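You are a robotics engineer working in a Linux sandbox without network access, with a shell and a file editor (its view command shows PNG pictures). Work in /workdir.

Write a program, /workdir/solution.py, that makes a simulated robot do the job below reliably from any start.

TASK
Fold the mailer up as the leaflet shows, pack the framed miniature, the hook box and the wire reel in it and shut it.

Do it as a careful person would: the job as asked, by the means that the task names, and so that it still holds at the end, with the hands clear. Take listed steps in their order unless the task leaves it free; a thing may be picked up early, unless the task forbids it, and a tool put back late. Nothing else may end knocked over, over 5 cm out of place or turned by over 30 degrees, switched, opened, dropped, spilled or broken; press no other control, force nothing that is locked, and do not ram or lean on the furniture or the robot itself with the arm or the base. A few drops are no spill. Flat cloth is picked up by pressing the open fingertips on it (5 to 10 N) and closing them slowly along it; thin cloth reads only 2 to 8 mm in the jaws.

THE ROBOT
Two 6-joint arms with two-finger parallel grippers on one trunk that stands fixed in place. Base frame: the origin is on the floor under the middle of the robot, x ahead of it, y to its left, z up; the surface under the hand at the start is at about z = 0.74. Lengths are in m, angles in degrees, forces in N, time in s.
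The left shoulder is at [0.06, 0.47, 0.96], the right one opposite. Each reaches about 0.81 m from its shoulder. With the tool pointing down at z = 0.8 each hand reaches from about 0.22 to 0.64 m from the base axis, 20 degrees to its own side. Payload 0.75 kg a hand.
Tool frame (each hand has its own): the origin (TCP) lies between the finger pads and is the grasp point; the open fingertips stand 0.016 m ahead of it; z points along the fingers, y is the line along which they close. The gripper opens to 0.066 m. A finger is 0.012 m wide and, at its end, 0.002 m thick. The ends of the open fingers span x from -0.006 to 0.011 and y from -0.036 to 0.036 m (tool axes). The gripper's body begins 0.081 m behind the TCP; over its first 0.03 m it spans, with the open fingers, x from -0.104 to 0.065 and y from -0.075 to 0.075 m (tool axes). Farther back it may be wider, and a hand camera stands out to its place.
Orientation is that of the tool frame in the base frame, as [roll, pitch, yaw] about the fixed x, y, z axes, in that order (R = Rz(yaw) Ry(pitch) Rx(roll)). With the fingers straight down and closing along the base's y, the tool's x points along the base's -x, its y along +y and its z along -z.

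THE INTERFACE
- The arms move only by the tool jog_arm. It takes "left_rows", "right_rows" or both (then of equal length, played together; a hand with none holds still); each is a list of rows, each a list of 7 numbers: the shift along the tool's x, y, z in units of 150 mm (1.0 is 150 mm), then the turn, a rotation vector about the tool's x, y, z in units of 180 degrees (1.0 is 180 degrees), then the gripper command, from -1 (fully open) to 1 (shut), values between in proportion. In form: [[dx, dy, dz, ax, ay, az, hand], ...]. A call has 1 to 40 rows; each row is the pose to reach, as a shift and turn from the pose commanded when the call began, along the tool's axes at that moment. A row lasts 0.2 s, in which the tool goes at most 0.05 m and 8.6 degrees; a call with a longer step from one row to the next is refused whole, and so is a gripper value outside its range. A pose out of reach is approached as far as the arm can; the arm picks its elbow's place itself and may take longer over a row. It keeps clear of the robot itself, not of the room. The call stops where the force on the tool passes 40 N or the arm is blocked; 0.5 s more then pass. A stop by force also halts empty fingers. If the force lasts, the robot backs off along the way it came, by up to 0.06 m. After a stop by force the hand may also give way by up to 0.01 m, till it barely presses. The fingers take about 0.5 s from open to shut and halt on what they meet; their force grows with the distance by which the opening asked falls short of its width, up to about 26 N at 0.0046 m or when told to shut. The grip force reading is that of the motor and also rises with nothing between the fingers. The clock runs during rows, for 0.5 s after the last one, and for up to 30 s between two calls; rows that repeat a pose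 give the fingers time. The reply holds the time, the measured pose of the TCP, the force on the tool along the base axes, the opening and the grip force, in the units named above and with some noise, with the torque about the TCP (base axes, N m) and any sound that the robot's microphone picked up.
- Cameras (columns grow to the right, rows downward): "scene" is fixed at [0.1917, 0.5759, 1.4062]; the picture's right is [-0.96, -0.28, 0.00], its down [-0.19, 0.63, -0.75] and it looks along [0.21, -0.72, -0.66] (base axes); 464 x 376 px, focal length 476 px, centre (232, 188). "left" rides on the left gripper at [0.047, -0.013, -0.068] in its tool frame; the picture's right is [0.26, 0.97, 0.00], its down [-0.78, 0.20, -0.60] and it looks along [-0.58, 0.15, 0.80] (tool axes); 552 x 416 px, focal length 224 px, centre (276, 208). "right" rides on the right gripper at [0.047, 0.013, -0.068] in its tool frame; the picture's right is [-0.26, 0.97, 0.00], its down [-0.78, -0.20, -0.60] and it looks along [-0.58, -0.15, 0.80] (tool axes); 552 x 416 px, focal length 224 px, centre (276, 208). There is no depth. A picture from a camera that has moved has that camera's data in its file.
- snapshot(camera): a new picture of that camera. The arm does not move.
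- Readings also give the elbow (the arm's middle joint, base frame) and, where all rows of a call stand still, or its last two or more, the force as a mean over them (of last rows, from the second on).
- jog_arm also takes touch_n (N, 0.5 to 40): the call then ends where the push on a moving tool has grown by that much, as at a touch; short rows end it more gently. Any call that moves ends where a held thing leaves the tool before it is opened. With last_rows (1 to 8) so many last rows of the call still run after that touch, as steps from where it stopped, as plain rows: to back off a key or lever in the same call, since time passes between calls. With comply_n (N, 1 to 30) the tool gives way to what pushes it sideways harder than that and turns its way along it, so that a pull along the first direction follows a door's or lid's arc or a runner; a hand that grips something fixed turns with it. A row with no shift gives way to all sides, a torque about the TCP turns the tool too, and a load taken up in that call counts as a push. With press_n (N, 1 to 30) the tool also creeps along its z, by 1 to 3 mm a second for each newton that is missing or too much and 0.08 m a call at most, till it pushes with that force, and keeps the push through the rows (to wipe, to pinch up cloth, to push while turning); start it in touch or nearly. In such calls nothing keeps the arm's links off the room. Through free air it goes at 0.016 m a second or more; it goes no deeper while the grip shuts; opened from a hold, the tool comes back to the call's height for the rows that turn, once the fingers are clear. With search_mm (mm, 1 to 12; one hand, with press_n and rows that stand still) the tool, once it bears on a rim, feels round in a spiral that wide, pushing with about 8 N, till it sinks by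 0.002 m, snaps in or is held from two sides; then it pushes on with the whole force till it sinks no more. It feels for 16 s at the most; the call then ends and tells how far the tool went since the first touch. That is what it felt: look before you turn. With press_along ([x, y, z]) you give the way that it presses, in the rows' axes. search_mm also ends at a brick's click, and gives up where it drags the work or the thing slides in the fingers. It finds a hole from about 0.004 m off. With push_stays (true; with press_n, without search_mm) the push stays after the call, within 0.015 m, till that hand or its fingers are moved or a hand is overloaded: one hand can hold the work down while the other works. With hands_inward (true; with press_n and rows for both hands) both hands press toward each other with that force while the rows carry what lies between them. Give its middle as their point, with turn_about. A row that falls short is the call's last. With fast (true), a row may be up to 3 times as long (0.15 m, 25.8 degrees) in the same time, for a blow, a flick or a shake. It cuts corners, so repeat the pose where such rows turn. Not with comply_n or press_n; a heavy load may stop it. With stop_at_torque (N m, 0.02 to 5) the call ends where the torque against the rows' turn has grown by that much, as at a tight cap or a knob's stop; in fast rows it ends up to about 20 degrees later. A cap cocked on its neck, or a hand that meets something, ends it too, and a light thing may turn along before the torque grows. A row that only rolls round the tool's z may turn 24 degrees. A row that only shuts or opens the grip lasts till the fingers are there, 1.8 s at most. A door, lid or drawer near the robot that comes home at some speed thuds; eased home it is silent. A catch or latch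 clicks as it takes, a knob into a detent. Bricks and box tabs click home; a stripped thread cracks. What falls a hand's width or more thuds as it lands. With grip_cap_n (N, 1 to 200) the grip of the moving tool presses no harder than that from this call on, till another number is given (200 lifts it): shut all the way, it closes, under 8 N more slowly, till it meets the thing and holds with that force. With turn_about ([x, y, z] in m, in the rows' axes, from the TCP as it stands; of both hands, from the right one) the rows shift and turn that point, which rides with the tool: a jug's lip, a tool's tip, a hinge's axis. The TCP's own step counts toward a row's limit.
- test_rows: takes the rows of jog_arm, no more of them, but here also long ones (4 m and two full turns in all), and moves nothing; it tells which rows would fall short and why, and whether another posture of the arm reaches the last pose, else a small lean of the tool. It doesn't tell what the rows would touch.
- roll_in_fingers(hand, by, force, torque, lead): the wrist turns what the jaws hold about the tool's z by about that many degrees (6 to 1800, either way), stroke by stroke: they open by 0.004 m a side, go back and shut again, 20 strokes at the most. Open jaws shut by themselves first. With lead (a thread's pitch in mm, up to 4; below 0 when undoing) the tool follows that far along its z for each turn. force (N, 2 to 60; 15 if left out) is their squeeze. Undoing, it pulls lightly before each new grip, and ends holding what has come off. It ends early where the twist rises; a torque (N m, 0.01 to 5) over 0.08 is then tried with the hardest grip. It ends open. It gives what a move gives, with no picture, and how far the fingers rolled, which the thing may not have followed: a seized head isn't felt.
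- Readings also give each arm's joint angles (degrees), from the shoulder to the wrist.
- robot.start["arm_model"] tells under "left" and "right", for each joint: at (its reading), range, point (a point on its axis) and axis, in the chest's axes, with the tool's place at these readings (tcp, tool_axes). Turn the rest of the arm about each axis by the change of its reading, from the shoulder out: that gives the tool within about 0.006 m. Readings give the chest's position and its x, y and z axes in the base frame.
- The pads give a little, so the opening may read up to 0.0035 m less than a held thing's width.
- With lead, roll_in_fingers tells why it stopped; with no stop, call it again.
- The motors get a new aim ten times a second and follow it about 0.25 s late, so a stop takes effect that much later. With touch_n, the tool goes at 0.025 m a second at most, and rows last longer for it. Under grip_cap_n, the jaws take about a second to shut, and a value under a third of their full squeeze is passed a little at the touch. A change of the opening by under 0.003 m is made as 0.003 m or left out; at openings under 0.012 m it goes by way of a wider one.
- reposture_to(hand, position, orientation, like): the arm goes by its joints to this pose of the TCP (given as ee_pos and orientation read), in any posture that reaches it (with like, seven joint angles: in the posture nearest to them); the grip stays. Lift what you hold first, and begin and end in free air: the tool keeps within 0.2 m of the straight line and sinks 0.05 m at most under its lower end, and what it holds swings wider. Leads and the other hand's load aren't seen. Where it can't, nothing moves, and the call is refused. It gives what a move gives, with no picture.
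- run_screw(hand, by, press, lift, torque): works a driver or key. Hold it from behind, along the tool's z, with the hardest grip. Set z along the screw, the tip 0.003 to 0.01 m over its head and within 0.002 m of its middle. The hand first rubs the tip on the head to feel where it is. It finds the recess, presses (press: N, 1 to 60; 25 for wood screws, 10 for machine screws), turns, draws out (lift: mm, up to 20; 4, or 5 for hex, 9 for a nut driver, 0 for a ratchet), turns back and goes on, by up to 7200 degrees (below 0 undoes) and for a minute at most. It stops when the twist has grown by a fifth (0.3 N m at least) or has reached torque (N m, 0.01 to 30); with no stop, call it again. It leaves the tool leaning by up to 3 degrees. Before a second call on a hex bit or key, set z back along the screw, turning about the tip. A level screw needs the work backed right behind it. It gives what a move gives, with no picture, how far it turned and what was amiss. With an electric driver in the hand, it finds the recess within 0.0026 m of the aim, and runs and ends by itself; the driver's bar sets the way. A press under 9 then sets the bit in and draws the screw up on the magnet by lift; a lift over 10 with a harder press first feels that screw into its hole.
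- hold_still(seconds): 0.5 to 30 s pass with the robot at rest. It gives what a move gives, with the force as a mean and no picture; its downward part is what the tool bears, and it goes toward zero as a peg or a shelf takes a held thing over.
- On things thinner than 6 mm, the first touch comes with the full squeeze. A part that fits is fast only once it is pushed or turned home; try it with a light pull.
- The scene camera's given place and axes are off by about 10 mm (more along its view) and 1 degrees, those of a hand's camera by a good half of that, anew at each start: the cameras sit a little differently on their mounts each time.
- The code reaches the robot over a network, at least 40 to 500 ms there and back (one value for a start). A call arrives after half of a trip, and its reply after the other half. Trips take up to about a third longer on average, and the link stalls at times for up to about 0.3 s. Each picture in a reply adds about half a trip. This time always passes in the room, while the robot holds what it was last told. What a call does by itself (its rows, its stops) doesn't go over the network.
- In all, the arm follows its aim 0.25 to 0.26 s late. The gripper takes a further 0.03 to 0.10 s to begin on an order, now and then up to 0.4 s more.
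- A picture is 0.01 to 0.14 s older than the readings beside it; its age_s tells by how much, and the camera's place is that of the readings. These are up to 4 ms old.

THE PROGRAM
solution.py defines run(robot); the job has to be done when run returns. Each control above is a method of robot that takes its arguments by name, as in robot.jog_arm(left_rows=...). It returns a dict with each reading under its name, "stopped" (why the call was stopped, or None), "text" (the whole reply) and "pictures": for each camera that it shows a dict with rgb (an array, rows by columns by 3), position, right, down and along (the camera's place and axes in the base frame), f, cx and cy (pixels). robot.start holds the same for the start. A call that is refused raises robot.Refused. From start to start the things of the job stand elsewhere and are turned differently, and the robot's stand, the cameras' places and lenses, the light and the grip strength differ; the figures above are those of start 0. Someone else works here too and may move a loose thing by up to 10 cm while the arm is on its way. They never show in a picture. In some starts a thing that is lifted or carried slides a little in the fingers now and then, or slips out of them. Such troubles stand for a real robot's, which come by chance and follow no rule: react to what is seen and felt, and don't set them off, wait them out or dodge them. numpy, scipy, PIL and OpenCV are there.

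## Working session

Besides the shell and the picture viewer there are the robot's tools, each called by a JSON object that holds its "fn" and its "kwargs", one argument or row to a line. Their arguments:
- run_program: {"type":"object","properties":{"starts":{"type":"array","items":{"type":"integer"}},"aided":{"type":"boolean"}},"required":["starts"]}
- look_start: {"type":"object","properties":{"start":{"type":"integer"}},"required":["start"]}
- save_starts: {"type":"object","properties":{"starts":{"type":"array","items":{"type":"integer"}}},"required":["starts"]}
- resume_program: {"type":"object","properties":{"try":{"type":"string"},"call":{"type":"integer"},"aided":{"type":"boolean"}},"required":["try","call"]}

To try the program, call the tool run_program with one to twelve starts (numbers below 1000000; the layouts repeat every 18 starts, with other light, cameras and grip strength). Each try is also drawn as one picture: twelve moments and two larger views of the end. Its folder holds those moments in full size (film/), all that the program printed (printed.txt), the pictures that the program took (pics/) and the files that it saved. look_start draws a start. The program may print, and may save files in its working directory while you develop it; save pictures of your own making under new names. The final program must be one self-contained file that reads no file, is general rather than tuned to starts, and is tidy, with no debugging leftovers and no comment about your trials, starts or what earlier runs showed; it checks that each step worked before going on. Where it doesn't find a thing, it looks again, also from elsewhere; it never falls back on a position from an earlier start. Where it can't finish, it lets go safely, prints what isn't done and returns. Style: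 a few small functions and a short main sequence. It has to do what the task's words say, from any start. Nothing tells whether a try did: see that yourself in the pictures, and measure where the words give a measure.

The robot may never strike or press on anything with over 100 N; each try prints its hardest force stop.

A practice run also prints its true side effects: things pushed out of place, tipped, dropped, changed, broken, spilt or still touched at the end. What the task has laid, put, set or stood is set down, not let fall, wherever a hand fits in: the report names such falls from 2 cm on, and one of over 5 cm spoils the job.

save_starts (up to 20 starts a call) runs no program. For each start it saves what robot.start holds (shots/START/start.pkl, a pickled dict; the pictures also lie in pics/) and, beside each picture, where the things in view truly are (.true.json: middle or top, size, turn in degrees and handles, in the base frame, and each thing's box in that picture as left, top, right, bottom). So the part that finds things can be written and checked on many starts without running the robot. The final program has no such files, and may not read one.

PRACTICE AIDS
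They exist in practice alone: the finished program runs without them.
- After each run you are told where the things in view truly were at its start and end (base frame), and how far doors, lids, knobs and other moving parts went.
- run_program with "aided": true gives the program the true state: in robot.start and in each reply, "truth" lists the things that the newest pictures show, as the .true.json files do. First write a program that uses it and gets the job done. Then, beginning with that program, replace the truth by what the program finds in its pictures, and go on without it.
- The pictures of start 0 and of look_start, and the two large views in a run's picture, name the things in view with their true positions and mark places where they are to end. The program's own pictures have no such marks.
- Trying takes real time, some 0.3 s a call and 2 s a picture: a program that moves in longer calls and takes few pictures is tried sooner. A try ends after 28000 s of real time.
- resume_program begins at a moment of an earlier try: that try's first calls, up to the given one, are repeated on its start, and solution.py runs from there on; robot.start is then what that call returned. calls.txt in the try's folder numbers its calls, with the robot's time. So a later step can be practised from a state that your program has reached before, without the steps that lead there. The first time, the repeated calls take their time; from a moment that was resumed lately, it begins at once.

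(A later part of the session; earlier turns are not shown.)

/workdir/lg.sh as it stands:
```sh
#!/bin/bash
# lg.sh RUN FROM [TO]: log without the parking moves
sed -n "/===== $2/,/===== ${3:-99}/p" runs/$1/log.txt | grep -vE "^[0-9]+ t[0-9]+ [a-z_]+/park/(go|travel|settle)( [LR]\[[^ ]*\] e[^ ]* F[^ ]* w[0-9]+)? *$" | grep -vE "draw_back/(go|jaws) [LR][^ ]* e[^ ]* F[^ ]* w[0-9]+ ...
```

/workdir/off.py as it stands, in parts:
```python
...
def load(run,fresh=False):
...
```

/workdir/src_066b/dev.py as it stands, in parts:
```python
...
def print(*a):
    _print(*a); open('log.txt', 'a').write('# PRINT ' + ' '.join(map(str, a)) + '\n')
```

```bash
cd /workdir && W=200 ./lg.sh 069_start159 6 7 | sed -n '88,170p'; ls runs/069_start159 runs/069_start159/film; python3 - <<'E'
import pickle
S=pickle.load(open('/workdir/runs/069_start159/shots.pkl','rb'))
print([(s['n'],s['cam']) for s in S if 355<s['n']<520])
E
ls runs/069_start159/pics | tail -60 | tr '\n' ' '
```

```text
480 draw_back/go L[-35,98,122] e[1,4,9] F[5,-11,-2] w50 Lt=44 Lo=51 Li=67 Lfe=82
482 park/travel L[-58,206,172] e[-3,6,-3] F[3,-3,0] w66 front=68
485 more_views/snap 
488 more_views/snap 
490 park/travel L[-54,200,174] e[1,0,-1] F[3,-3,0] w66 lid=-2
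# look err [0.1 0.6 1. ] Rbe 80/89 Rt 14/-0 Ri 8/24 Lt 12/44 
492 roll_wall/go L[-4,204,55] e[0,0,-2] F[0,0,2] w66 
493 roll_wall/go L[4,86,29] e[6,-2,9] F[-5,9,11] w35 Lo=90 Li=103 Lfe=93 M[6,-2,-1,1,0]
494 roll_wall/go L[4,87,29] e[6,-4,8] F[5,-8,1] w35 Li=105 Lfe=90
495 roll_wall/jaws L[4,89,29] e[6,-2,8] F[1,-2,0] w29 Lt=42 Li=111
496 roll_wall/go L[1,90,29] e[3,-5,5] F[4,-8,-2] w29 M[4,-1,0,2,0]
497 roll_wall/jaws L[1,92,29] e[3,-3,5] F[5,-10,-1] w25 Li=115
498 rock_wall/go L[-3,95,47] e[-1,-3,-1] F[5,-12,-6] w24 Lt=43 Rbe=87 Ro=5 M[2,4,1,10,5]
499 rock_wall/jaws L[-3,95,47] e[-1,-3,-1] F[5,-12,-6] w24 
500 rock_wall/go L[-4,107,30] e[-2,5,-18] F[-1,6,6] w17 Lt=53 Li=123 Lbe=90 Ro=1 M[0,5,0,2,0]
501 rock_wall/wait L[-4,107,30] e[-2,5,-18] F[-1,5,5] w17 R[26,-98,24] e[-6,9,-3] F[-1,3,9] w2 
502 rock_wall/go L[3,99,38] e[5,-2,9] F[2,-4,0] w17 Lt=51 Rbe=89 Ro=3 M[4,0,0,6,3]
503 roll_wall/jaws L[3,97,42] e[5,-5,12] F[-2,5,0] w19 Lt=48 M[4,0,0,8,4]
504 rock_wall/go L[-7,94,50] e[-5,-4,-3] F[4,-12,-5] w18 Lt=44 Li=120 Ro=5 M[0,1,2,11,5]
505 rock_wall/jaws L[-6,97,49] e[-4,-1,-4] F[3,-7,-6] w13 Lt=47 Li=124
506 rock_wall/go L[-5,105,36] e[-3,3,-17] F[-2,7,6] w15 Lt=58 Li=122 Ro=2 M[0,2,1,4,1]
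507 rock_wall/wait L[-5,105,35] e[-3,3,-18] F[-1,5,6] w15 R[27,-100,23] e[-5,7,-4] F[-1,2,8] w2 
508 rock_wall/go L[4,97,50] e[6,-5,14] F[1,1,3] w11 Ro=5 M[5,-2,0,11,5]
509 roll_wall/jaws L[3,96,47] e[5,-5,12] F[2,-5,0] w16 Lt=53 Ro=2 M[6,-3,0,5,2]
510 rock_wall/go L[-6,96,46] e[-4,-2,-5] F[-2,4,-1] w15 !stopped in row 5 (left hand): the held thing left the tool; the commanded pose is now the measured one Li=117 M[3,-4,1,2,0]
511 recover/go R[29,-105,23] e[-3,1,-4] F[1,2,6] w2 Ro=1
512 rock_wall/go L[-6,96,47] e[-4,-2,-4] F[3,-9,-3] w15 Li=113
513 rock_wall/jaws L[-6,97,47] e[-4,-1,-4] F[1,-3,0] w8 Lt=58 Li=121
514 rock_wall/go L[-5,98,45] e[-3,-5,-6] F[0,1,16] w14 Q[-69,69,29,30,88,-68] Lt=61 Li=119
515 rock_wall/wait L[-5,98,45] e[-3,-5,-6] F[0,1,17] w14 Q[-69,69,30,30,88,-68] R[29,-106,23] e[-3,0,-4] F[0,3,7] w2 
516 rock_wall/go L[-5,97,50] e[-3,-4,5] F[5,-12,0] w13 M[4,-4,0,4,1]
517 roll_wall/jaws L[-5,98,56] e[-3,-4,11] F[-3,7,0] w15 Lt=59 Li=117
519 draw_back/jaws L[-4,98,56] e[-2,-4,11] F[2,-7,0] w50 Lt=51 Lo=87 Li=90 Lfe=89 M[6,-3,-1,1,0]
520 draw_back/go L[-33,92,105] e[2,3,2] F[2,-8,-2] w50 Lt=41 Lo=52 Li=73 Lfe=86
522 park/travel L[-56,204,171] e[-1,4,-4] F[3,-4,-1] w66 front=81
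525 more_views/snap 
# look err [2.6 1.5 0.5] Rbe 80/88 Rt 14/-0 Ri 8/24 front 74/81 Lt 15/41 Li 106/73 
527 roll_wall/go L[-5,205,54] e[-1,1,-3] F[1,0,1] w66 
528 roll_wall/go L[-2,88,20] e[0,0,0] F[-3,6,1] w34 Lt=57 Lo=88 Li=98 Lfe=89
529 roll_wall/go L[-2,90,20] e[0,-1,-1] F[3,-9,-3] w34 Li=100
530 roll_wall/jaws L[-2,92,20] e[0,1,-1] F[2,-5,-3] w23 Lt=60 Li=105 M[4,-3,-2,2,0]
531 roll_wall/go L[-3,94,24] e[-1,-1,0] F[3,-8,-3] w26 
532 roll_wall/jaws L[-2,96,23] e[0,1,-1] F[4,-7,-2] w14 Lt=62 Li=112
533 rock_wall/go L[-4,97,47] e[-2,-1,-1] F[2,-9,-4] w14 Lt=59 Rbe=87 M[6,-3,-2,2,1]
534 rock_wall/jaws L[-4,98,47] e[-2,0,-1] F[0,-2,0] w8 Lt=63 Lo=90 Li=117
535 rock_wall/go L[-5,100,44] e[-3,-2,-4] F[-2,5,16] w12 
536 rock_wall/wait L[-4,100,44] e[-2,-2,-4] F[-2,5,15] w12 R[27,-106,23] e[-2,-2,-4] F[0,1,6] w2 
537 rock_wall/go L[-3,98,49] e[-1,-4,5] F[-1,2,0] w11 Lt=60 Li=119 M[7,-4,-3,4,1]
538 roll_wall/jaws L[-1,97,51] e[2,-5,7] F[-2,4,-1] w14 Li=114 M[8,-4,-3,2,0]
539 rock_wall/go L[-5,97,51] e[-3,-1,-2] F[3,-9,-3] w14 Li=106
540 rock_wall/jaws L[-5,97,52] e[-3,-1,-1] F[3,-7,-1] w8 Lt=64 Li=116
541 rock_wall/go L[-5,98,50] e[-3,-4,-3] F[-2,3,16] w12 
542 rock_wall/wait L[-5,98,50] e[-3,-4,-3] F[-2,3,16] w12 R[28,-108,23] e[-1,-4,-4] F[1,1,6] w2 
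543 rock_wall/go L[-4,97,55] e[-2,-5,6] F[-1,2,-2] w11 Lt=60 Li=119 M[8,-4,-3,4,1]
544 roll_wall/jaws L[-2,98,57] e[0,-4,7] F[-1,2,-2] w14 Lt=58 Li=113 M[9,-4,-4,2,0]
545 rock_wall/go L[-2,96,54] e[0,-2,3] F[4,-7,-1] w14 Li=105
546 rock_wall/jaws L[-2,97,54] e[0,-1,3] F[1,-2,0] w9 Lt=63 Li=117
547 rock_wall/go L[-2,98,52] e[0,-5,1] F[2,0,17] w12 Lt=65 Li=115
548 rock_wall/wait L[-2,98,52] e[0,-5,1] F[1,1,16] w12 R[28,-109,23] e[-1,-5,-4] F[0,1,7] w2 
549 rock_wall/go L[-4,98,60] e[-2,-3,8] F[-1,-1,-2] w11 Lt=60 Li=119 Ro=2 M[8,-2,-3,5,2]
550 roll_wall/jaws L[-3,100,60] e[-1,-2,8] F[4,-10,-1] w14 Lt=57 Li=110 Rbe=85 M[9,-2,-4,2,0]
552 draw_back/jaws L[-3,100,61] e[-1,-1,10] F[1,-1,-1] w50 Lt=48 Lo=86 Li=86
553 draw_back/go L[-34,98,116] e[2,5,7] F[3,-11,-1] w50 Lt=42 Lo=52 Li=73 Lfe=86
558 more_views/snap 
# look err [ 0.6  1.5 -0.1] Rt 15/-0 Ri 8/24 front 73/81 Lt 13/42 Li 105/73 
# PRINT 6 TROUBLE the left outer wall panel is not bent far enough
564 draw_back/go R[32,-104,27] e[0,-2,0] F[-1,1,-1] w2 back=89 Ro=0 M[7,-2,0,4,3]
565 draw_back/jaws R[33,-104,28] e[1,-1,1] F[-1,0,-2] w34 Li=71 back=45 M[7,-2,0,19,18]
566 draw_back/go R[-7,-107,82] e[1,-1,-2] F[3,2,-3] w34 front=77 M[0,0,-3,24,25]
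567 park/go R[-7,-106,130] e[0,0,0] F[1,1,-3] w34 back=43 M[7,-1,-4,37,40]
570 more_views/snap 
# PRINT TIPPED
572 press/go R[-11,-166,14] e[-1,-1,-1] F[0,0,2] w0 M[-5,1,-4,14,14]
573 press/go R[-13,-166,1] e[-3,-1,-2] F[0,-1,19] w0 M[-7,0,-4,2,0]
577 more_views/snap 
# look err [-1.1  0.2  0.4] Lt 13/41 Li 105/71 Ri 8/24 Rt 14/1 Rbe 81/86 
579 pinch/go R[60,-102,34] e[0,-2,-4] F[1,1,2] w37 
580 pinch/jaws R[60,-102,34] e[-1,-2,-4] F[0,0,2] w9 
581 pinch/jaws R[60,-102,34] e[-1,-2,-4] F[1,1,4] w2 Rbe=90
582 steer_back_wall/go R[28,-103,26] e[0,-3,-1] F[0,0,3] w2 back=91 M[6,0,-3,2,0]
583 raise_back_wall/go R[27,-103,26] e[0,-3,-2] F[3,0,7] w2 
585 more_views/snap 
586 more_views/travel L[0,230,175] e[0,0,0] F[-6,3,-1] w66 Rbe=88
runs/069_start159:
calls.txt
film
film.png
log.txt
pics
printed.txt
shots.pkl
solution.py
stage1.pkl
stage2.pkl
stage3.pkl
stage4.pkl
stage5.pkl
stage6.pkl
stage99.pkl
start.pkl

runs/069_start159/film:
00_0s.png
01_51s.png
02_88s.png
03_147s.png
04_225s.png
05_353s.png
06_492s.png
07_715s.png
08_841s.png
09_1039s.png
10_1214s.png
11_1435s.png
[(360, 'right'), (368, 'left'), (377, 'left'), (388, 'left'), (413, 'left'), (416, 'left'), (434, 'right'), (437, 'right'), (447, 'left'), (450, 'left'), (485, 'left'), (488, 'left')]
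336_right.json 336_right.png 341_left.json 341_left.png 355_left.json 355_left.png 359_left.json 359_left.png 367_right.json 367_right.png 376_right.json 376_right.png 384_right.json 384_right.png 391_left.json 391_left.png 401_left.json 401_left.png 409_right.json 409_right.png 417_left.json 417_left.png 427_left.json 427_left.png 439_left.json 439_left.png 465_left.json 465_left.png 468_left.json 468_left.png 487_right.json 487_right.png 490_right.json 490_right.png 501_left.json 501_left.png 504_left.json 504_left.png 540_left.json 540_left.png 543_left.json 543_left.png 582_left.json 582_left.png 616_left.json 616_left.png 628_right.json 628_right.png 635_right.json 635_right.png 643_left.json 643_left.png 646_left.json 646_left.png 682_left.json 682_left.png 717_left.json 717_left.png 751_left.json 751_left.png 
```

```bash
cd /workdir && for r in 111 143 144 145 149 150 151 153 154 156 158 159; do echo "== $r"; W=150 ./lg.sh 069_start$r 6 7 | grep -E "crease_wall_top/(wait|go)|roll_wall/go|look err" | grep -E "Lt=|Rt=|look err.* [LR][tio] " | head -14 | cut -c1-150; done 2>&1 | head -150
```

```text
== 111
404 crease_wall_top/go L[-1,97,65] e[1,-2,-2] F[5,2,26] w0 Lfe=92 Lo=91 Lt=84 Li=38 Lbe=97
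407 crease_wall_top/go L[-2,186,128] e[0,1,-2] F[-2,0,-3] w0 Lt=50
414 roll_wall/go L[-2,88,20] e[0,0,0] F[-2,4,3] w34 Lo=89 Lt=88 Li=65 Lbe=91
# look err [0.1 0.1 0.6] Ri 36/23 
456 crease_wall_top/go R[1,-98,67] e[3,1,0] F[3,-6,28] w0 Rt=87 Ro=90 Rbe=92
459 crease_wall_top/go R[-2,-185,128] e[0,0,-2] F[0,1,-3] w0 Rt=51
# look err [-0.1  0.4  0.6] Ri 36/23 Rt 41/51 
466 roll_wall/go R[2,-89,20] e[4,-1,0] F[-1,-4,3] w32 Ri=55 Rt=99 Ro=90
471 roll_wall/go R[-2,-94,24] e[0,1,0] F[2,5,-3] w25 Ri=68 Rt=94
== 143
# look err [-1.4 -0.6  0.4] Li 39/34 
407 crease_wall_top/go L[0,95,66] e[2,-4,0] F[7,0,24] w0 Lfe=91 Lt=85 Lo=90
410 crease_wall_top/go L[-2,185,130] e[0,0,0] F[-1,0,-4] w0 Lt=50
# look err [-1.6 -0.6  0.8] Li 39/34 
417 roll_wall/go L[-2,88,22] e[0,0,2] F[-2,4,3] w33 Lt=90 Lo=90 Li=63
459 crease_wall_top/go R[0,-94,66] e[2,5,0] F[7,1,20] w0 Rt=85 Rbe=90 Ro=90 Rfe=90
460 crease_wall_top/go R[0,-96,66] e[2,3,0] F[8,-1,23] w0 Rt=91
461 crease_wall_top/wait L[-19,99,40] e[0,0,0] F[0,-2,13] w9 R[-1,-96,66] e[1,3,-1] F[8,-1,25] w0 Ri=38 Rt=97 Ro=88
462 crease_wall_top/go R[-2,-184,131] e[0,1,1] F[0,0,-3] w0 Rt=56
469 roll_wall/go R[-1,-88,21] e[1,0,1] F[-1,-4,3] w32 Ri=62 Rt=93 Ro=89 M[-5,2,0,1,0]
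470 roll_wall/go R[-3,-91,22] e[-1,0,1] F[0,2,-1] w35 Ri=65 Rt=91
== 144
# look err [-0.4  0.3  0.9] Ri 27/19 Li 23/16 Rt -3/3 
# look err [ 0.7 -0.7 -0. ] Rt -3/3 Ri 27/19 Li 22/16 
# look err [ 0.4 -1.4  0. ] Rt -3/3 Ri 26/19 
389 crease_wall_top/go L[1,96,66] e[3,-3,0] F[8,1,18] w0 Lt=82 Lo=90
390 crease_wall_top/go L[1,95,66] e[3,-4,-1] F[10,0,27] w0 Lt=84
392 crease_wall_top/go L[-1,184,130] e[1,-1,0] F[0,0,-3] w0 Lt=50 M[2,-1,0,1,0]
# look err [0.8 0.1 0.7] Rt -4/3 Ri 26/19 Li 39/30 
399 roll_wall/go L[0,88,22] e[2,0,2] F[-2,5,4] w32 Lt=89 Lo=90 Li=64
# look err [ 1.5 -0.7  0.3] Rt -4/3 Ri 26/19 
# look err [ 0.4 -0.9 -0. ] Ri 27/19 Rt -3/3 
# look err [0.9 1.  0.3] Ri 27/19 
441 crease_wall_top/go R[1,-96,66] e[3,3,-1] F[6,-2,21] w0 Ri=33 Rt=85 Rbe=91 Ro=90
444 crease_wall_top/go R[-2,-186,130] e[0,0,0] F[-2,0,-3] w0 Rt=50
# look err [0.6 0.5 0.6] Ri 39/33 
== 145
# look err [ 0.4  0.1 -0.7] Li 21/3 Lt 4/19 Rbe 91/84 
# look err [ 0.1 -0.2 -0.5] Li 21/3 
# look err [-0.3 -0.8 -0.3] Li 40/5 
388 crease_wall_top/go L[-1,176,55] e[1,1,0] F[0,0,1] w0 Lo=43 Lt=40
389 crease_wall_top/go L[-1,95,66] e[1,-4,0] F[6,2,19] w0 Lo=90 Lt=83
390 crease_wall_top/go L[-1,95,66] e[1,-4,-1] F[6,2,25] w0 Lt=85
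391 crease_wall_top/wait L[-2,95,66] e[0,-4,-1] F[6,2,26] w0 R[29,-99,26] e[-1,-1,-2] F[0,0,8] w2 Lt=88
392 crease_wall_top/go L[-3,185,129] e[-1,0,-1] F[0,0,-4] w0 Lt=51
# look err [ 0.3 -0.3 -0.2] Li 40/5 
399 roll_wall/go L[1,87,23] e[3,-1,3] F[-2,4,4] w33 Lo=90 Lt=92 Li=60
# look err [ 0.7  0.7 -0.7] Ri 38/23 
443 crease_wall_top/go R[0,-96,65] e[2,3,-1] F[5,-1,20] w0 Rbe=90 Rt=84 Ro=90
444 crease_wall_top/go R[0,-96,65] e[2,3,-2] F[8,-1,27] w0 Rt=86
446 crease_wall_top/go R[-1,-185,128] e[1,0,-2] F[-1,0,-4] w0 Rt=50
== 149
372 crease_wall_top/go L[-1,96,67] e[1,-3,0] F[5,2,21] w0 Lbe=98 Lo=91 Lt=84 Li=41 Lfe=93
374 crease_wall_top/wait L[-2,96,66] e[0,-3,0] F[5,3,27] w0 R[29,-101,27] e[-1,0,-1] F[1,0,9] w2 Lt=87
375 crease_wall_top/go L[-3,185,130] e[-1,0,0] F[-1,0,-4] w0 Lt=50
382 roll_wall/go L[-2,89,21] e[0,1,1] F[-2,4,3] w34 Lbe=92 Lo=89 Lt=86 Li=67 Lfe=89
426 crease_wall_top/go R[-1,-97,65] e[1,2,-1] F[6,-2,22] w0 Ri=44 Rt=85 Ro=90 Rbe=92
429 crease_wall_top/go R[-2,-185,129] e[0,0,-1] F[-1,0,-3] w0 Rt=50
436 roll_wall/go R[-2,-88,19] e[0,0,0] F[-2,-5,2] w34 Ri=70 Rt=84 Ro=88 Rfe=90
== 150
# look err [-1.3 -0.5  1.1] Li 18/5 Lt 4/12 
# look err [-0.8  0.6  0.3] Li 17/5 
# look err [-1.4 -0.7  1. ] Li 38/8 Lt -17/16 
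372 crease_wall_top/go L[-1,100,65] e[1,1,-1] F[6,3,23] w0 Lfe=94 Lo=91 Lt=83 Rbe=91 Lbe=104 M[-2,2,1,1,0]
374 crease_wall_top/wait L[-1,99,65] e[1,0,-2] F[5,4,25] w0 R[29,-99,24] e[-1,-1,-3] F[2,0,9] w2 Lt=85
375 crease_wall_top/go L[-3,185,131] e[-1,0,1] F[0,0,-4] w0 Lt=49
# look err [-1.3  0.9  0.8] Li 40/8 Lt 41/49 
382 roll_wall/go L[-1,87,22] e[1,-1,2] F[-2,5,3] w34 Lo=90 Lt=92 Li=60 Lbe=92
426 crease_wall_top/go R[0,-96,66] e[2,3,0] F[4,-3,21] w0 Rt=84 Ro=90 Rfe=90
428 crease_wall_top/wait L[-18,100,38] e[1,2,-3] F[1,-2,13] w8 R[0,-96,66] e[2,3,-1] F[4,-4,28] w0 Rt=87
429 crease_wall_top/go R[-2,-185,130] e[0,0,0] F[0,0,-4] w0 Rt=50
# look err [-0.3 -0.4  1.1] Ri 39/33 
436 roll_wall/go R[-3,-87,20] e[-1,1,0] F[-2,-4,4] w34 Rbe=89 Ri=56 Rt=98 Ro=89 Rfe=89
== 151
# look err [ 0.5  1.3 -0.2] Ri 20/25 
# look err [-0.1  0.9  0.1] Ri 20/25 
# look err [-0.5 -0.4  0.3] Li 28/19 Lt 1/9 
374 crease_wall_top/go L[3,101,65] e[5,2,-1] F[7,3,23] w0 Lbe=110 Lt=84 Lo=91 Lfe=97
376 crease_wall_top/wait L[2,101,65] e[4,2,-1] F[6,3,25] w0 R[32,-100,28] e[1,0,1] F[0,-2,11] w2 Lt=86
377 crease_wall_top/go L[-2,186,129] e[0,1,-1] F[0,-1,-3] w0 Lt=50
# look err [-0.2  1.6 -0.2] Li 39/20 
384 roll_wall/go L[-1,87,20] e[1,-1,0] F[-1,4,4] w33 Lbe=93 Lt=91 Lo=90 Li=62 Lfe=90
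# look err [-0.   0.   0.4] Rt 5/-0 
# look err [-0.6  0.3  0.6] Rt 5/-0 
# look err [0.3 0.8 0. ] Ri 36/41 
426 crease_wall_top/go R[4,-99,67] e[6,0,1] F[6,-3,23] w0 Ri=37 Rt=84 Rbe=103 Ro=91 Rfe=103 M[-2,2,1,1,0]
428 crease_wall_top/wait L[-20,102,38] e[0,3,-3] F[-1,0,14] w8 R[3,-99,67] e[5,0,1] F[4,-6,27] w0 Rt=88 Rbe=101 Rfe=100
429 crease_wall_top/go R[-1,-184,130] e[1,1,0] F[0,1,-3] w0 Ri=39 Rt=51
== 153
# look err [-0.4  0.3 -0.4] Li 28/18 Lt -3/8 
382 crease_wall_top/go L[-8,96,65] e[-6,-3,-1] F[0,6,24] w0 Lo=94 Lt=80 Lbe=139 Li=12 Lfe=142 M[4,6,2,1,0]
385 crease_wall_top/go L[-2,184,130] e[0,-1,0] F[0,-1,-3] w0 Lt=47 Li=16 back=83
# look err [-0.8  0.6 -0.9] Li 40/16 
392 roll_wall/go L[0,87,23] e[2,-1,3] F[-2,5,3] w33 Lo=90 Lt=88 Lbe=91 Li=64
434 crease_wall_top/go R[0,-94,65] e[2,5,-1] F[8,-1,19] w0 Ri=37 Rt=85 Rbe=94 Ro=90
435 crease_wall_top/go R[-1,-94,65] e[1,5,-2] F[8,1,20] w0 Rt=87
436 crease_wall_top/wait L[-18,101,40] e[0,2,0] F[1,-1,14] w9 R[-1,-95,64] e[1,4,-2] F[7,1,24] w0 Rt=98 Rbe=91 Rfe=94
437 crease_wall_top/go R[-1,-184,130] e[1,1,0] F[1,1,-4] w0 Rt=56
444 roll_wall/go R[0,-88,21] e[2,0,1] F[-1,-4,4] w33 Ri=57 Rt=96 Ro=89
== 154
408 crease_wall_top/go L[0,95,67] e[2,-4,0] F[9,0,22] w0 Lo=91 Lt=82 Lbe=97 Li=40
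410 crease_wall_top/wait L[-1,95,66] e[1,-4,0] F[7,0,24] w0 R[32,-101,25] e[-2,-2,-3] F[1,-1,7] w2 Lt=87 Lbe=94
411 crease_wall_top/go L[-2,184,130] e[0,-1,0] F[0,-1,-3] w0 Lt=50
418 roll_wall/go L[-1,88,23] e[1,0,3] F[-2,4,3] w33 Lo=90 Lt=84 Lbe=92 Li=69
468 crease_wall_top/go R[-1,-97,66] e[1,2,0] F[4,-5,25] w0 Rbe=91 Ro=90 Rt=85
470 crease_wall_top/wait L[-18,100,39] e[0,2,-1] F[2,-2,12] w8 R[-1,-97,66] e[1,2,-1] F[4,-3,26] w0 Rt=87 M[-3,4,1,1,0]
471 crease_wall_top/go R[-2,-185,130] e[0,0,0] F[0,-1,-3] w0 Rt=50
478 roll_wall/go R[-1,-89,19] e[1,-1,-1] F[-2,-5,3] w33 Ri=64 Ro=89 Rt=90
== 156
# look err [0.4 0.1 0.2] Ri 16/9 Rt 6/12 
# look err [1.3 0.1 0.3] Rt 6/12 Ri 16/9 
# look err [1.  0.2 0.1] Rt 6/12 Ri 16/9 Li 37/16 
372 crease_wall_top/go L[-1,98,66] e[1,-1,0] F[6,4,21] w0 Lo=90 Lt=83
373 crease_wall_top/go L[-1,98,66] e[1,-1,-1] F[7,4,27] w0 Lt=84
374 crease_wall_top/wait L[-1,98,66] e[1,-1,-1] F[4,4,28] w0 R[28,-101,25] e[-1,-3,-2] F[1,0,9] w2 Lt=87
375 crease_wall_top/go L[-2,186,130] e[0,1,0] F[-1,0,-3] w0 Lt=50
# look err [0.4 0.4 0.2] Rt 6/12 Ri 16/9 Li 39/16 
382 roll_wall/go L[0,87,23] e[2,-1,3] F[-2,4,3] w32 Lo=90 Lt=90 Li=62
# look err [0.4 0.5 0.4] Rt 6/12 Ri 16/9 
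# look err [1.2 0.2 0.6] Ri 17/9 
# look err [1.1 0.9 0.1] Ri 17/9 
# look err [0.5 1.1 0. ] Ri 34/12 
425 crease_wall_top/go R[-3,-175,54] e[-1,0,-1] F[0,0,3] w0 Rt=34 Ro=44 Rbe=88
== 158
# look err [ 0.3 -0.1 -0. ] Li 18/12 Lfe 92/87 
# look err [-0.3 -0.5 -0.4] Li 41/16 
421 crease_wall_top/go L[-2,176,54] e[0,1,-1] F[1,0,2] w0 Lo=42 Lt=30
422 crease_wall_top/go L[0,95,65] e[2,-4,-2] F[11,-3,19] w0 Lfe=89 Lo=88 Lt=84 Lbe=89
423 crease_wall_top/go L[0,95,65] e[2,-4,-2] F[9,-2,25] w0 Lt=86
424 crease_wall_top/wait L[0,95,64] e[2,-4,-2] F[9,-2,25] w0 R[31,-98,27] e[0,-1,0] F[1,0,10] w2 Lt=92
425 crease_wall_top/go L[-2,186,131] e[0,1,1] F[0,-1,-3] w0 Lt=53 M[-2,4,2,1,0]
# look err [ 0.  -0.9 -0.7] Li 42/16 
432 roll_wall/go L[0,87,22] e[2,-1,2] F[-2,4,3] w34 Lo=90 Lt=89 Li=60
474 crease_wall_top/go R[0,-94,66] e[2,5,-1] F[7,-1,18] w0 Rbe=90 Ri=39 Rt=84 Ro=90
475 crease_wall_top/go R[0,-94,66] e[2,4,-1] F[8,0,23] w0 Rt=87
476 crease_wall_top/wait L[-19,98,40] e[0,2,-1] F[1,-1,12] w9 R[0,-95,65] e[2,4,-1] F[7,0,25] w0 Rt=97
477 crease_wall_top/go R[-2,-184,130] e[0,1,0] F[0,0,-4] w0 Rt=55
484 roll_wall/go R[1,-88,21] e[3,0,1] F[-2,-5,4] w33 Ri=61 Rt=92 Ro=89 M[-1,4,1,1,0]
== 159
380 crease_wall_top/go L[5,102,71] e[7,3,4] F[1,9,32] w0 Lt=23 Lo=91 Lfe=97 Lbe=115 Lw=-2 M[2,-3,2,1,0]
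381 crease_wall_top/go L[5,102,71] e[7,3,4] F[3,8,30] w0 Lt=25
382 crease_wall_top/wait L[-2,99,68] e[0,-1,1] F[1,8,26] w0 R[32,-102,25] e[0,-2,-2] F[1,-1,10] w2 Lt=66 Lfe=90 Lbe=93 Rbe=92
# look err [-0.7  0.7  0.7] Lt 45/64 
# look err [-0.3  8.6  0. ] Ri 17/25 Lo 58/51 Rt 12/-0 Lfe 92/85 Rbe 63/91 WRONG
# look err [ 0.3 -0.1 -0.1] Rbe 84/90 Ri 11/25 Li 44/38 Rt 13/-0 Lt 33/43 Lfe 87/72 Lo 49/15 
# look err [-1.   1.5  0.1] Rbe 80/89 Rt 14/-0 Ri 8/25 Li 64/38 Lt 12/43 
455 roll_wall/go L[5,85,35] e[7,-3,15] F[-4,8,11] w35 Lt=47 Lo=90 Li=96 Lfe=94
458 roll_wall/go L[3,89,34] e[5,-6,10] F[5,-10,1] w29 Lt=40
# look err [0.1 0.6 1. ] Rbe 80/89 Rt 14/-0 Ri 8/24 Lt 12/44 
```

```bash
cd /workdir && for r in 111 143 144 145 149 150 151 153 154 156 158; do echo "== $r"; W=230 ./lg.sh 069_start$r 6 7 | grep -E "heard|roll_side_wall/wait|PRINT|press_wall_top/go.*F\[[^ ]*,[0-9][0-9]\]|state" | sed -E 's/e\[[^ ]*\] //g' | cut -c1-200; done 2>&1 | head -90; grep -n "out of reach" runs/069_start143/log.txt | cut -c1-330
```

```text
== 111
421 rock_wall/go L[-7,106,34] F[-3,6,7] w14 !heard: click, click Lo=90 Lt=80 Li=100 Ro=2 M[-6,7,0,5,2]
475 rock_wall/go R[-7,-106,35] F[-2,-6,7] w13 !heard: click, click Ri=100 Rt=81 M[-9,-2,0,6,3]
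# state Lfe=90 Lo=90 Lt=81 Li=98 Lbe=90 front=89 Ri=98 Rt=81 back=89 Ro=90 Rfe=90 Rbe=90 spot [372.7  -3.9  -3.1] cpu 3
== 143
424 rock_wall/go L[-8,106,34] F[-3,5,6] w14 !heard: click, click Lt=80 Li=100 Ro=2 M[-8,6,1,5,2]
476 rock_wall/go R[-8,-103,37] F[0,-3,6] w13 !heard: click, click Ri=100 Rt=80 Ro=90 Rfe=90 M[-8,-3,0,7,3]
# state Lfe=90 Lt=81 Lo=90 Li=98 Ri=99 Rt=81 Rbe=90 Ro=90 Lbe=90 front=89 back=90 Rfe=90 spot [367.5 -21.8  -3.9] cpu 3
== 144
406 rock_wall/go L[-7,105,35] F[-2,5,6] w14 !heard: click, click Lt=80 Li=100 Ro=2 M[0,3,0,5,2]
458 rock_wall/go R[-7,-104,36] F[-1,-4,6] w13 !heard: click, click Ri=100 Rt=81 M[1,-5,-1,7,3]
# state Lt=80 Lo=90 Li=99 Lbe=90 Lfe=90 Ri=98 Rt=81 Rbe=90 Ro=90 back=89 Rfe=90 front=89 spot [365.9 -18.5  -2.4] cpu 2
== 145
408 rock_wall/go L[-2,103,45] F[-1,4,16] w12 !heard: click, click Lt=80
460 rock_wall/go R[-8,-102,38] F[-1,-3,7] w13 !heard: click, click Ri=99 Rt=81 M[-3,0,0,5,2]
# state Lfe=90 Lo=90 Lt=82 Li=98 Lbe=90 front=89 back=90 Ri=98 Rbe=90 Rt=81 Ro=90 Rfe=90 spot [378.6 -20.7  -2.9] cpu 3
== 149
391 rock_wall/go L[-5,103,39] F[0,1,9] w13 !heard: click, click Lo=90 Lt=80 Li=101 M[0,3,1,1,0]
443 rock_wall/go R[-9,-103,35] F[-1,-3,5] w14 !heard: click, click Ri=100 Rt=80 M[-3,2,-1,5,2]
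# state Lbe=90 Lo=90 back=90 Lt=80 Li=100 Ri=99 Rt=80 Lfe=90 Ro=90 Rbe=90 Rfe=90 front=89 spot [374.4 -16.8  -0.5] cpu 3
== 150
391 rock_wall/go L[-7,104,34] F[-2,5,8] w14 !heard: click, click Lt=80 Li=100 Ro=2 M[-3,5,0,4,1]
441 recover/go L[-18,101,38] F[1,-2,12] w8 !heard: click, click 
# state Lfe=90 Lo=90 Lt=82 Rbe=90 Li=98 front=89 Lbe=90 back=89 Ri=98 Rt=82 Ro=90 Rfe=90 spot [367.9 -24.4  -0.5] cpu 3
== 151
391 rock_wall/go L[-7,106,33] F[-1,3,6] w14 !heard: click, click Lt=80 Li=101 Ro=1 M[-4,4,1,3,1]
443 rock_wall/go R[-5,-105,34] F[-2,-4,7] w14 !heard: click, click Ri=101 Rt=80 Ro=90 M[-5,-4,-1,7,3]
# state Lbe=90 Lt=80 Lo=90 Li=99 back=90 lid=-1 Lfe=90 Ri=100 Rt=80 Rbe=90 Ro=90 Rfe=90 front=89 spot [376.4  -9.4  -0. ] cpu 3
== 153
399 rock_wall/go L[-7,107,31] F[-2,4,6] w14 !heard: click, click Lt=80 Li=100 Ro=2 M[2,10,1,4,1]
459 rock_wall/go R[-3,-101,48] F[1,0,14] w13 !heard: click, click Ri=100 Rt=80
# state Lo=90 Lt=80 Lbe=90 Li=99 Lfe=90 back=89 front=89 Ri=99 Rt=80 Rbe=90 Ro=90 Rfe=90 spot [374.5 -73.2  -4.6] cpu 2
== 154
433 rock_wall/go L[-4,101,50] F[-2,3,17] w12 !heard: click, click Lt=80 Li=100
485 rock_wall/go R[-7,-103,36] F[-1,-3,6] w13 !heard: click, click Ri=100 Ro=90 Rt=80 M[-6,1,0,7,3]
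# state Lo=90 Rbe=90 Lt=80 Lbe=90 Ri=98 Lfe=90 Li=99 back=89 front=89 Ro=90 Rt=81 Rfe=90 spot [378.9 -17.2  -2.3] cpu 3
== 156
391 rock_wall/go L[-8,106,34] F[-3,6,7] w14 !heard: click, click Lt=80 Ro=2 Li=100 M[-2,6,0,5,2]
443 rock_wall/go R[-8,-103,36] F[0,-4,8] w12 !heard: click, click Ri=96 Rt=85 M[-1,-2,-1,7,3]
# state front=89 Lo=90 Lfe=90 Ri=94 Lt=82 back=89 Rt=86 Lbe=90 Ro=90 Rbe=90 Li=97 Rfe=90 spot [376.1  -4.2  -5.2] cpu 3
== 158
439 rock_wall/go L[-7,106,34] F[-2,4,5] w13 !heard: click, click Lt=80 Li=100 Ro=2 M[-4,10,1,5,2]
491 rock_wall/go R[-7,-104,36] F[-1,-3,5] w13 !heard: click, click Ri=100 Rt=80 Ro=90 M[-4,0,0,7,3]
# state Lfe=90 front=89 Lo=90 Lt=81 Li=98 Rfe=90 Rbe=90 Lbe=90 Ri=99 back=90 Rt=80 Ro=90 spot [375.6 -11.7  -1.1] cpu 3
185:215 t400 start_front_wall/press/go L[-96,26,4] e[-1,1,1] F[0,1,16] w0 !left hand out of reach, approached as far as the arm can: row 8 (row 8: the arm would meet the robot's body; short by 0.004 m and 1.0 degrees) 
201:230 t425 start_front_wall/press/go L[-98,25,4] e[-3,0,1] F[0,1,15] w0 !left hand out of reach, approached as far as the arm can: row 6 (row 6: the arm would meet the robot's body; short by 0.003 m and 0.0 degrees) 
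```

```bash
cd /workdir && W=220 ./lg.sh 069_start143 3 4 | sed -E 's/ e\[[^ ]*\]//g' | cut -c1-200 | head -70; grep -h "# state" runs/069_start*/log.txt | awk 'NR%11==4' | cut -c1-150; grep -l "meet the robot" runs/06[4-9]*/log.txt
```

```text
# ===== 3 start the front and back walls
168 more_views/snap 
# look err [ 0.2 -2.4  1. ] 
170 press/go L[0,44,15] F[-1,3,2] w0 
171 press/go L[0,43,4] F[6,-7,18] w0 M[-6,4,-1,1,0]
173 more_views/snap 
# look err [ 0.  -0.1  1.1] 
175 pinch/go R[87,-101,20] F[0,-1,1] w37 
176 pinch/jaws R[87,-101,20] F[0,-1,1] w10 
177 pinch/jaws R[87,-100,19] F[1,0,4] w2 Rbe=89
178 steer_back_wall/go R[46,-101,40] F[2,1,2] w2 back=67 M[-7,0,-2,1,0]
179 bend_back_wall/wait L[0,40,4] F[3,-6,19] w0 R[46,-101,40] F[2,1,2] w2 
180 steer_back_wall/go R[65,-102,36] F[-2,-1,-2] w2 back=37
182 draw_back/jaws R[66,-101,36] F[-3,-2,0] w34 back=33
187 more_views/snap 
190 more_views/snap 
# look err [-0.4 -0.1  0.7] 
196 pinch/go R[67,-101,34] F[1,0,2] w37 
197 pinch/jaws R[66,-101,34] F[1,0,2] w10 
198 pinch/jaws R[66,-101,34] F[0,-2,4] w2 
199 slide_to/go R[84,6,34] F[-6,-6,2] w2 M[11,105,1,1,0]
206 more_views/snap 
# look err [-0.8 -1.1  0.3] 
208 more_views/snap 
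# look err [-1.6 -0.3  0.4] 
210 pinch/go R[68,-102,34] F[1,-1,1] w37 
211 pinch/jaws R[66,-101,32] F[0,1,0] w10 
212 pinch/jaws R[65,-102,32] F[-5,-5,2] w2 M[-5,-2,0,2,0]
214 press/go L[-95,26,13] F[1,-1,2] w0 
215 press/go L[-96,26,4] F[0,1,16] w0 !left hand out of reach, approached as far as the arm can: row 8 (row 8: the arm would meet the robot's body; short by 0.004 m and 1.0 degrees) 
216 go/settle 
# PRINT the left arm does not reach
223 more_views/snap 
# look err [-0.9 -0.2  0.4] 
225 pinch/go R[68,-101,34] F[1,-1,1] w37 
226 pinch/jaws R[67,-102,32] F[-2,-2,1] w10 
227 pinch/jaws R[66,-101,32] F[-1,-1,3] w2 back=31
229 press/go L[-96,25,14] F[1,1,2] w0 
230 press/go L[-98,25,4] F[0,1,15] w0 !left hand out of reach, approached as far as the arm can: row 6 (row 6: the arm would meet the robot's body; short by 0.003 m and 0.0 degrees) 
231 go/settle 
# PRINT the left arm does not reach
238 more_views/snap 
# look err [-1.5 -0.6  0.1] 
240 pinch/go R[69,-101,34] F[1,0,2] w37 
241 pinch/jaws R[68,-101,34] F[0,1,2] w10 
242 pinch/jaws R[68,-101,34] F[-3,-3,2] w2 M[-4,-1,-1,2,0]
244 press/go L[-96,27,13] F[-1,-1,1] w0 
245 press/go L[-97,26,4] F[-2,2,23] w0 
246 steer_back_wall/go R[-20,-102,127] F[5,6,-4] w2 front=56 back=28 M[-31,-1,-1,51,60]
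247 start_front_wall/wait L[-97,26,5] F[-2,1,23] w0 R[-21,-102,127] F[4,4,-3] w2 
248 steer_back_wall/go R[33,-102,91] F[-3,-6,-1] w2 front=30 back=32 M[-12,-2,-1,29,30]
253 steer_back_wall/go R[68,-100,35] F[-5,-5,1] w2 M[-4,0,-1,3,1]
255 draw_back/jaws R[68,-99,34] F[3,4,0] w34 M[-4,0,-1,1,0]
260 more_views/snap 
# look err [-1.1  0.3  0.6] 
262 more_views/snap 
# look err [-1.3 -0.2  0.5] 
264 press/go L[-24,44,16] F[-1,2,2] w0 
265 press/go L[-24,44,5] F[1,-3,19] w0 
267 more_views/snap 
# look err [-0.7  0.4  0.7] 
269 pinch/go R[68,-101,35] F[1,1,1] w37 
270 pinch/jaws R[66,-101,33] F[-2,-2,2] w10 
271 pinch/jaws R[66,-99,33] F[-4,-2,2] w2 
272 steer_back_wall/go R[30,-102,29] F[1,0,3] w2 back=90 M[-7,-1,-1,1,0]
273 bend_back_wall/wait L[-25,44,5] F[-1,-1,20] w0 R[30,-102,29] F[1,0,3] w2 
274 steer_back_wall/go R[52,-101,35] F[-6,-4,-1] w2 back=50
276 draw_back/jaws R[51,-101,35] F[-1,1,0] w34 back=46
281 more_views/snap 
# look err [-0.2  0.3  0.5] 
# state Lbe=93 front=30 back=47 Rbe=90 spot [366.3 -15.6  -0.3] cpu 2
# state Rbe=90 Lbe=93 front=30 back=45 spot [362.5 -23.5  -1.9] cpu 4
# state Lbe=91 Rbe=90 back=45 front=31 spot [364.7 -20.9  -0.7] cpu 2
# state Lbe=94 front=33 back=46 Rbe=84 spot [368.6 -21.4  -1.9] cpu 2
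# state Lbe=93 back=45 Rbe=90 front=32 spot [367.1 -19.3   1.5] cpu 2
# state Rbe=90 front=31 Lbe=92 back=47 spot [369.3 -19.8  -2. ] cpu 2
# state Lbe=93 back=46 Rbe=90 front=30 spot [366.6 -15.4  -0.3] cpu 2
# state Lbe=91 back=41 front=30 Rbe=90 spot [367.3 -70.1  -2.6] cpu 3
# state Rbe=90 Lbe=92 back=46 front=30 spot [366.  -20.   -0.3] cpu 2
# state front=32 back=47 Lbe=90 Rbe=88 lid=-1 Lw=-1 spot [369.2  -8.   -3.1] cpu 2
# state front=30 Rbe=90 Lbe=87 back=45 spot [369.  -16.3  -1.6] cpu 2
# state Lbe=92 front=31 back=45 Rbe=90 spot [370.3 -56.1  -1.8] cpu 2
runs/065_start122/log.txt
runs/066_start122/log.txt
runs/069_start143/log.txt
```

```bash
cd /workdir && grep -n "meet the robot" runs/06[4-9]*/log.txt | cut -c1-330; grep -c "out of reach" runs/06[5-9]*/log.txt | grep -v ":0"; grep -h "out of reach" runs/06[5-9]*/log.txt | sed -E 's/^[0-9]+ t[0-9]+ //; s/ [LR]\[.*approached as far as the arm can//' | cut -c1-200; cat clr2.py | head -60
```

```text
runs/065_start122/log.txt:264:293 t552 bend/fold_front_wall/go R[-83,-63,21] e[-1,-1,3] F[0,0,1] w66 !right hand out of reach, approached as far as the arm can: row 6 (row 6: the arm would meet the robot's body; short by 0.004 m and 0.0 degrees) 
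runs/066_start122/log.txt:264:293 t558 bend/fold_front_wall/go R[-83,-64,24] e[-1,-2,6] F[0,0,2] w66 !right hand out of reach, approached as far as the arm can: row 5 (row 5: the arm would meet the robot's body; short by 0.004 m and 0.0 degrees) 
runs/069_start143/log.txt:185:215 t400 start_front_wall/press/go L[-96,26,4] e[-1,1,1] F[0,1,16] w0 !left hand out of reach, approached as far as the arm can: row 8 (row 8: the arm would meet the robot's body; short by 0.004 m and 1.0 degrees) 
runs/069_start143/log.txt:201:230 t425 start_front_wall/press/go L[-98,25,4] e[-3,0,1] F[0,1,15] w0 !left hand out of reach, approached as far as the arm can: row 6 (row 6: the arm would meet the robot's body; short by 0.003 m and 0.0 degrees) 
runs/065_start122/log.txt:3
runs/066_start122/log.txt:3
runs/069_start143/log.txt:2
runs/069_start158/log.txt:4
fold_back_ear/lift_flap/go: row 12 (row 12: the arm can't take that pose from this posture; short by 0.007 m and 2.0 de Rbe=15
bend/fold_back_ear/go: row 1 (row 1: the arm can't take that pose from this posture; short by 0.009 m and 2.0 degr 
bend/fold_front_wall/go: row 6 (row 6: the arm would meet the robot's body; short by 0.004 m and 0.0 degrees) 
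fold_back_ear/lift_flap/go: row 12 (row 12: the arm can't take that pose from this posture; short by 0.007 m and 2.0 de Rbe=17
bend/fold_back_ear/go: row 1 (row 1: the arm can't take that pose from this posture; short by 0.01 m and 2.0 degre 
bend/fold_front_wall/go: row 5 (row 5: the arm would meet the robot's body; short by 0.004 m and 0.0 degrees) 
start_front_wall/press/go: row 8 (row 8: the arm would meet the robot's body; short by 0.004 m and 1.0 degrees) 
start_front_wall/press/go: row 6 (row 6: the arm would meet the robot's body; short by 0.003 m and 0.0 degrees) 
fold_back_ear/lift_flap/go: row 12 (row 12: the arm can't take that pose from this posture; short by 0.008 m and 2.0 de Rbe=15
bend/fold_back_ear/go: row 1 (row 1: the arm can't take that pose from this posture; short by 0.009 m and 2.0 degr 
fold_back_ear/lift_flap/go: row 12 (row 12: the arm can't take that pose from this posture; short by 0.007 m and 2.0 de Rbe=26
bend/fold_back_ear/go: row 1 (row 1: the arm can't take that pose from this posture; short by 0.009 m and 2.0 degr 
"""clearance of the hand's parts along a dry-run trace"""
exec(open('/workdir/off.py').read())
from scipy.spatial import cKDTree
from functools import lru_cache
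def loft(secs,st=4.):
    P=[]
    for (d0,*a),(d1,*b) in zip(secs,secs[1:]):
        for t in np.linspace(0,1,int(np.ceil((d1-d0)/st))+1):
            x0,x1,y0,y1=np.array(a)*(1-t)+np.array(b)*t; d=d0+(d1-d0)*t
            xs=np.linspace(x0,x1,int(abs(x1-x0)/st)+2); ys=np.linspace(y0,y1,int(abs(y1-y0)/st)+2)
            for i,x in enumerate(xs):
                for j,y in enumerate(ys):
                    if t in (0,1) or i in (0,len(xs)-1) or j in (0,len(ys)-1): P.append((x,y,16-d))
    return np.array(P)
@lru_cache(None)
def handpts(side,w):
    H={}; w=w/2
    for n,s in (('f+',1),('f-',-1)):
        P=loft([(0,-2,8,w,w+2),(30,-15,19,w+1,w+19),(58,-28,29,w+4,w+29),(65,-23,23,w+4,w+29),(85,-23,23,w+6,w+30)],4.)*[1,s,1]
        H['tip'+n[1]]=P[P[:,2]>0]; H[n]=P[P[:,2]<=0]
    c=-13*side
    H['rail']=loft([(85,-25,25,-76,76),(109,-25,25,-76,76)],6.); H['cam']=loft([(82,40,68,c-11,c+11),(105,25,68,c-11,c+11)],5.)
    H['motor']=loft([(109,-43,20,-22,22),(150,-43,20,-24,24),(235,-40,35,-38,38)],8.); H['brk']=loft([(112,-104,-43,-22,22),(152,-104,-43,-22,22)],7.)
    return H
def cloud(side,q,gap,spot):
    p,R=forward(side,q); A,o=placed(spot); H={n:(P@R.T+p-o)@A for n,P in handpts(side,round(gap)).items()}
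    pts,ax,_=links(q); sh=vec(60,470*side,960); el,wr=pts[2]+sh,pts[3]+sh; a=unit(el-wr); u=unit(np.cross(a,Z+.01)); v=np.cross(a,u)
    H['fore']=(np.array([wr+(el-wr)*t+33*(np.cos(f)*u+np.sin(f)*v) for t in np.linspace(0,1,20) for f in np.linspace(0,6.28,12)])-o)@A
    return H
def pdist(P,name,F):
    R,t=F[name]; L=(P-t)@R; Q=PANELS[name].outline[:,:2]; E=np.roll(Q,-1,0)-Q
    D=L[:,None,:2]-Q; s=np.clip((D*E).sum(2)/(E*E).sum(1),0,1); de=np.linalg.norm(D-s[...,None]*E,axis=2).min(1)
    ins=((E[:,0]*D[...,1]-E[:,1]*D[...,0])>=0).all(1)
    return np.hypot(np.where(ins,0,de),np.maximum(abs(L[:,2])-1.5,0))
def clear(H,ang,skip=(),other=None,tips=False):
    F=panel_frames(ang); out=[]
    for n,P in H.items():
        if n[:3]=='tip' and not tips: continue
        if n[:3]!='tip' and n[0]!='f' or n=='fore': out.append((P[:,2].min(),n,'table'))
        for m in PANELS:
            if m not in skip: out.append((pdist(P,m,F).min(),n,m))
    if other is not None:
        for k,Q in other.items():
            T=cKDTree(Q)
            for n,P in H.items(): out.append((T.query(P[::2],distance_upper_bound=60)[0].min(),n,'other '+k))
    return sorted(out)
def show(o,k=3): return '; '.join(f'{a}-{b} {d:.0f}' for d,a,b in o[:k])
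def drawing(Hs,ang,sc=1.1,views=((0,1),(1,2),(0,2)),size=(480,420)):
    F=panel_frames(ang); T=[]
    for a,b in views:
        im=np.full((*size,3),255,'u1'); f=lambda P:np.int32(np.c_[size[1]/2+P[:,a]*sc*(-1 if a==1 else 1),(size[0]/2 if b==1 else size[0]-20)-P[:,b]*sc])
        for H,c in zip(Hs,((200,120,0),(0,0,220),(0,150,0),(150,0,150))):
            for P in H.values(): cv2.polylines(im,[cv2.convexHull(f(P))],True,c,1,cv2.LINE_AA)
        for n,(R,t) in F.items(): cv2.polylines(im,[f(PANELS[n].outline@R.T+t)],True,(0,0,0),1,cv2.LINE_AA)
        T.append(im)
    return np.hstack(T)
if __name__=='__main__':
    T=pickle.load(open(f'/tmp/fk/trace{sys.argv[1]}.pkl','rb')); last=None; acc={}
    def flush():
        o=sorted((d,*k) for k,d in acc.items() if d<(25 if k[1].startswith("other") else 14))
```

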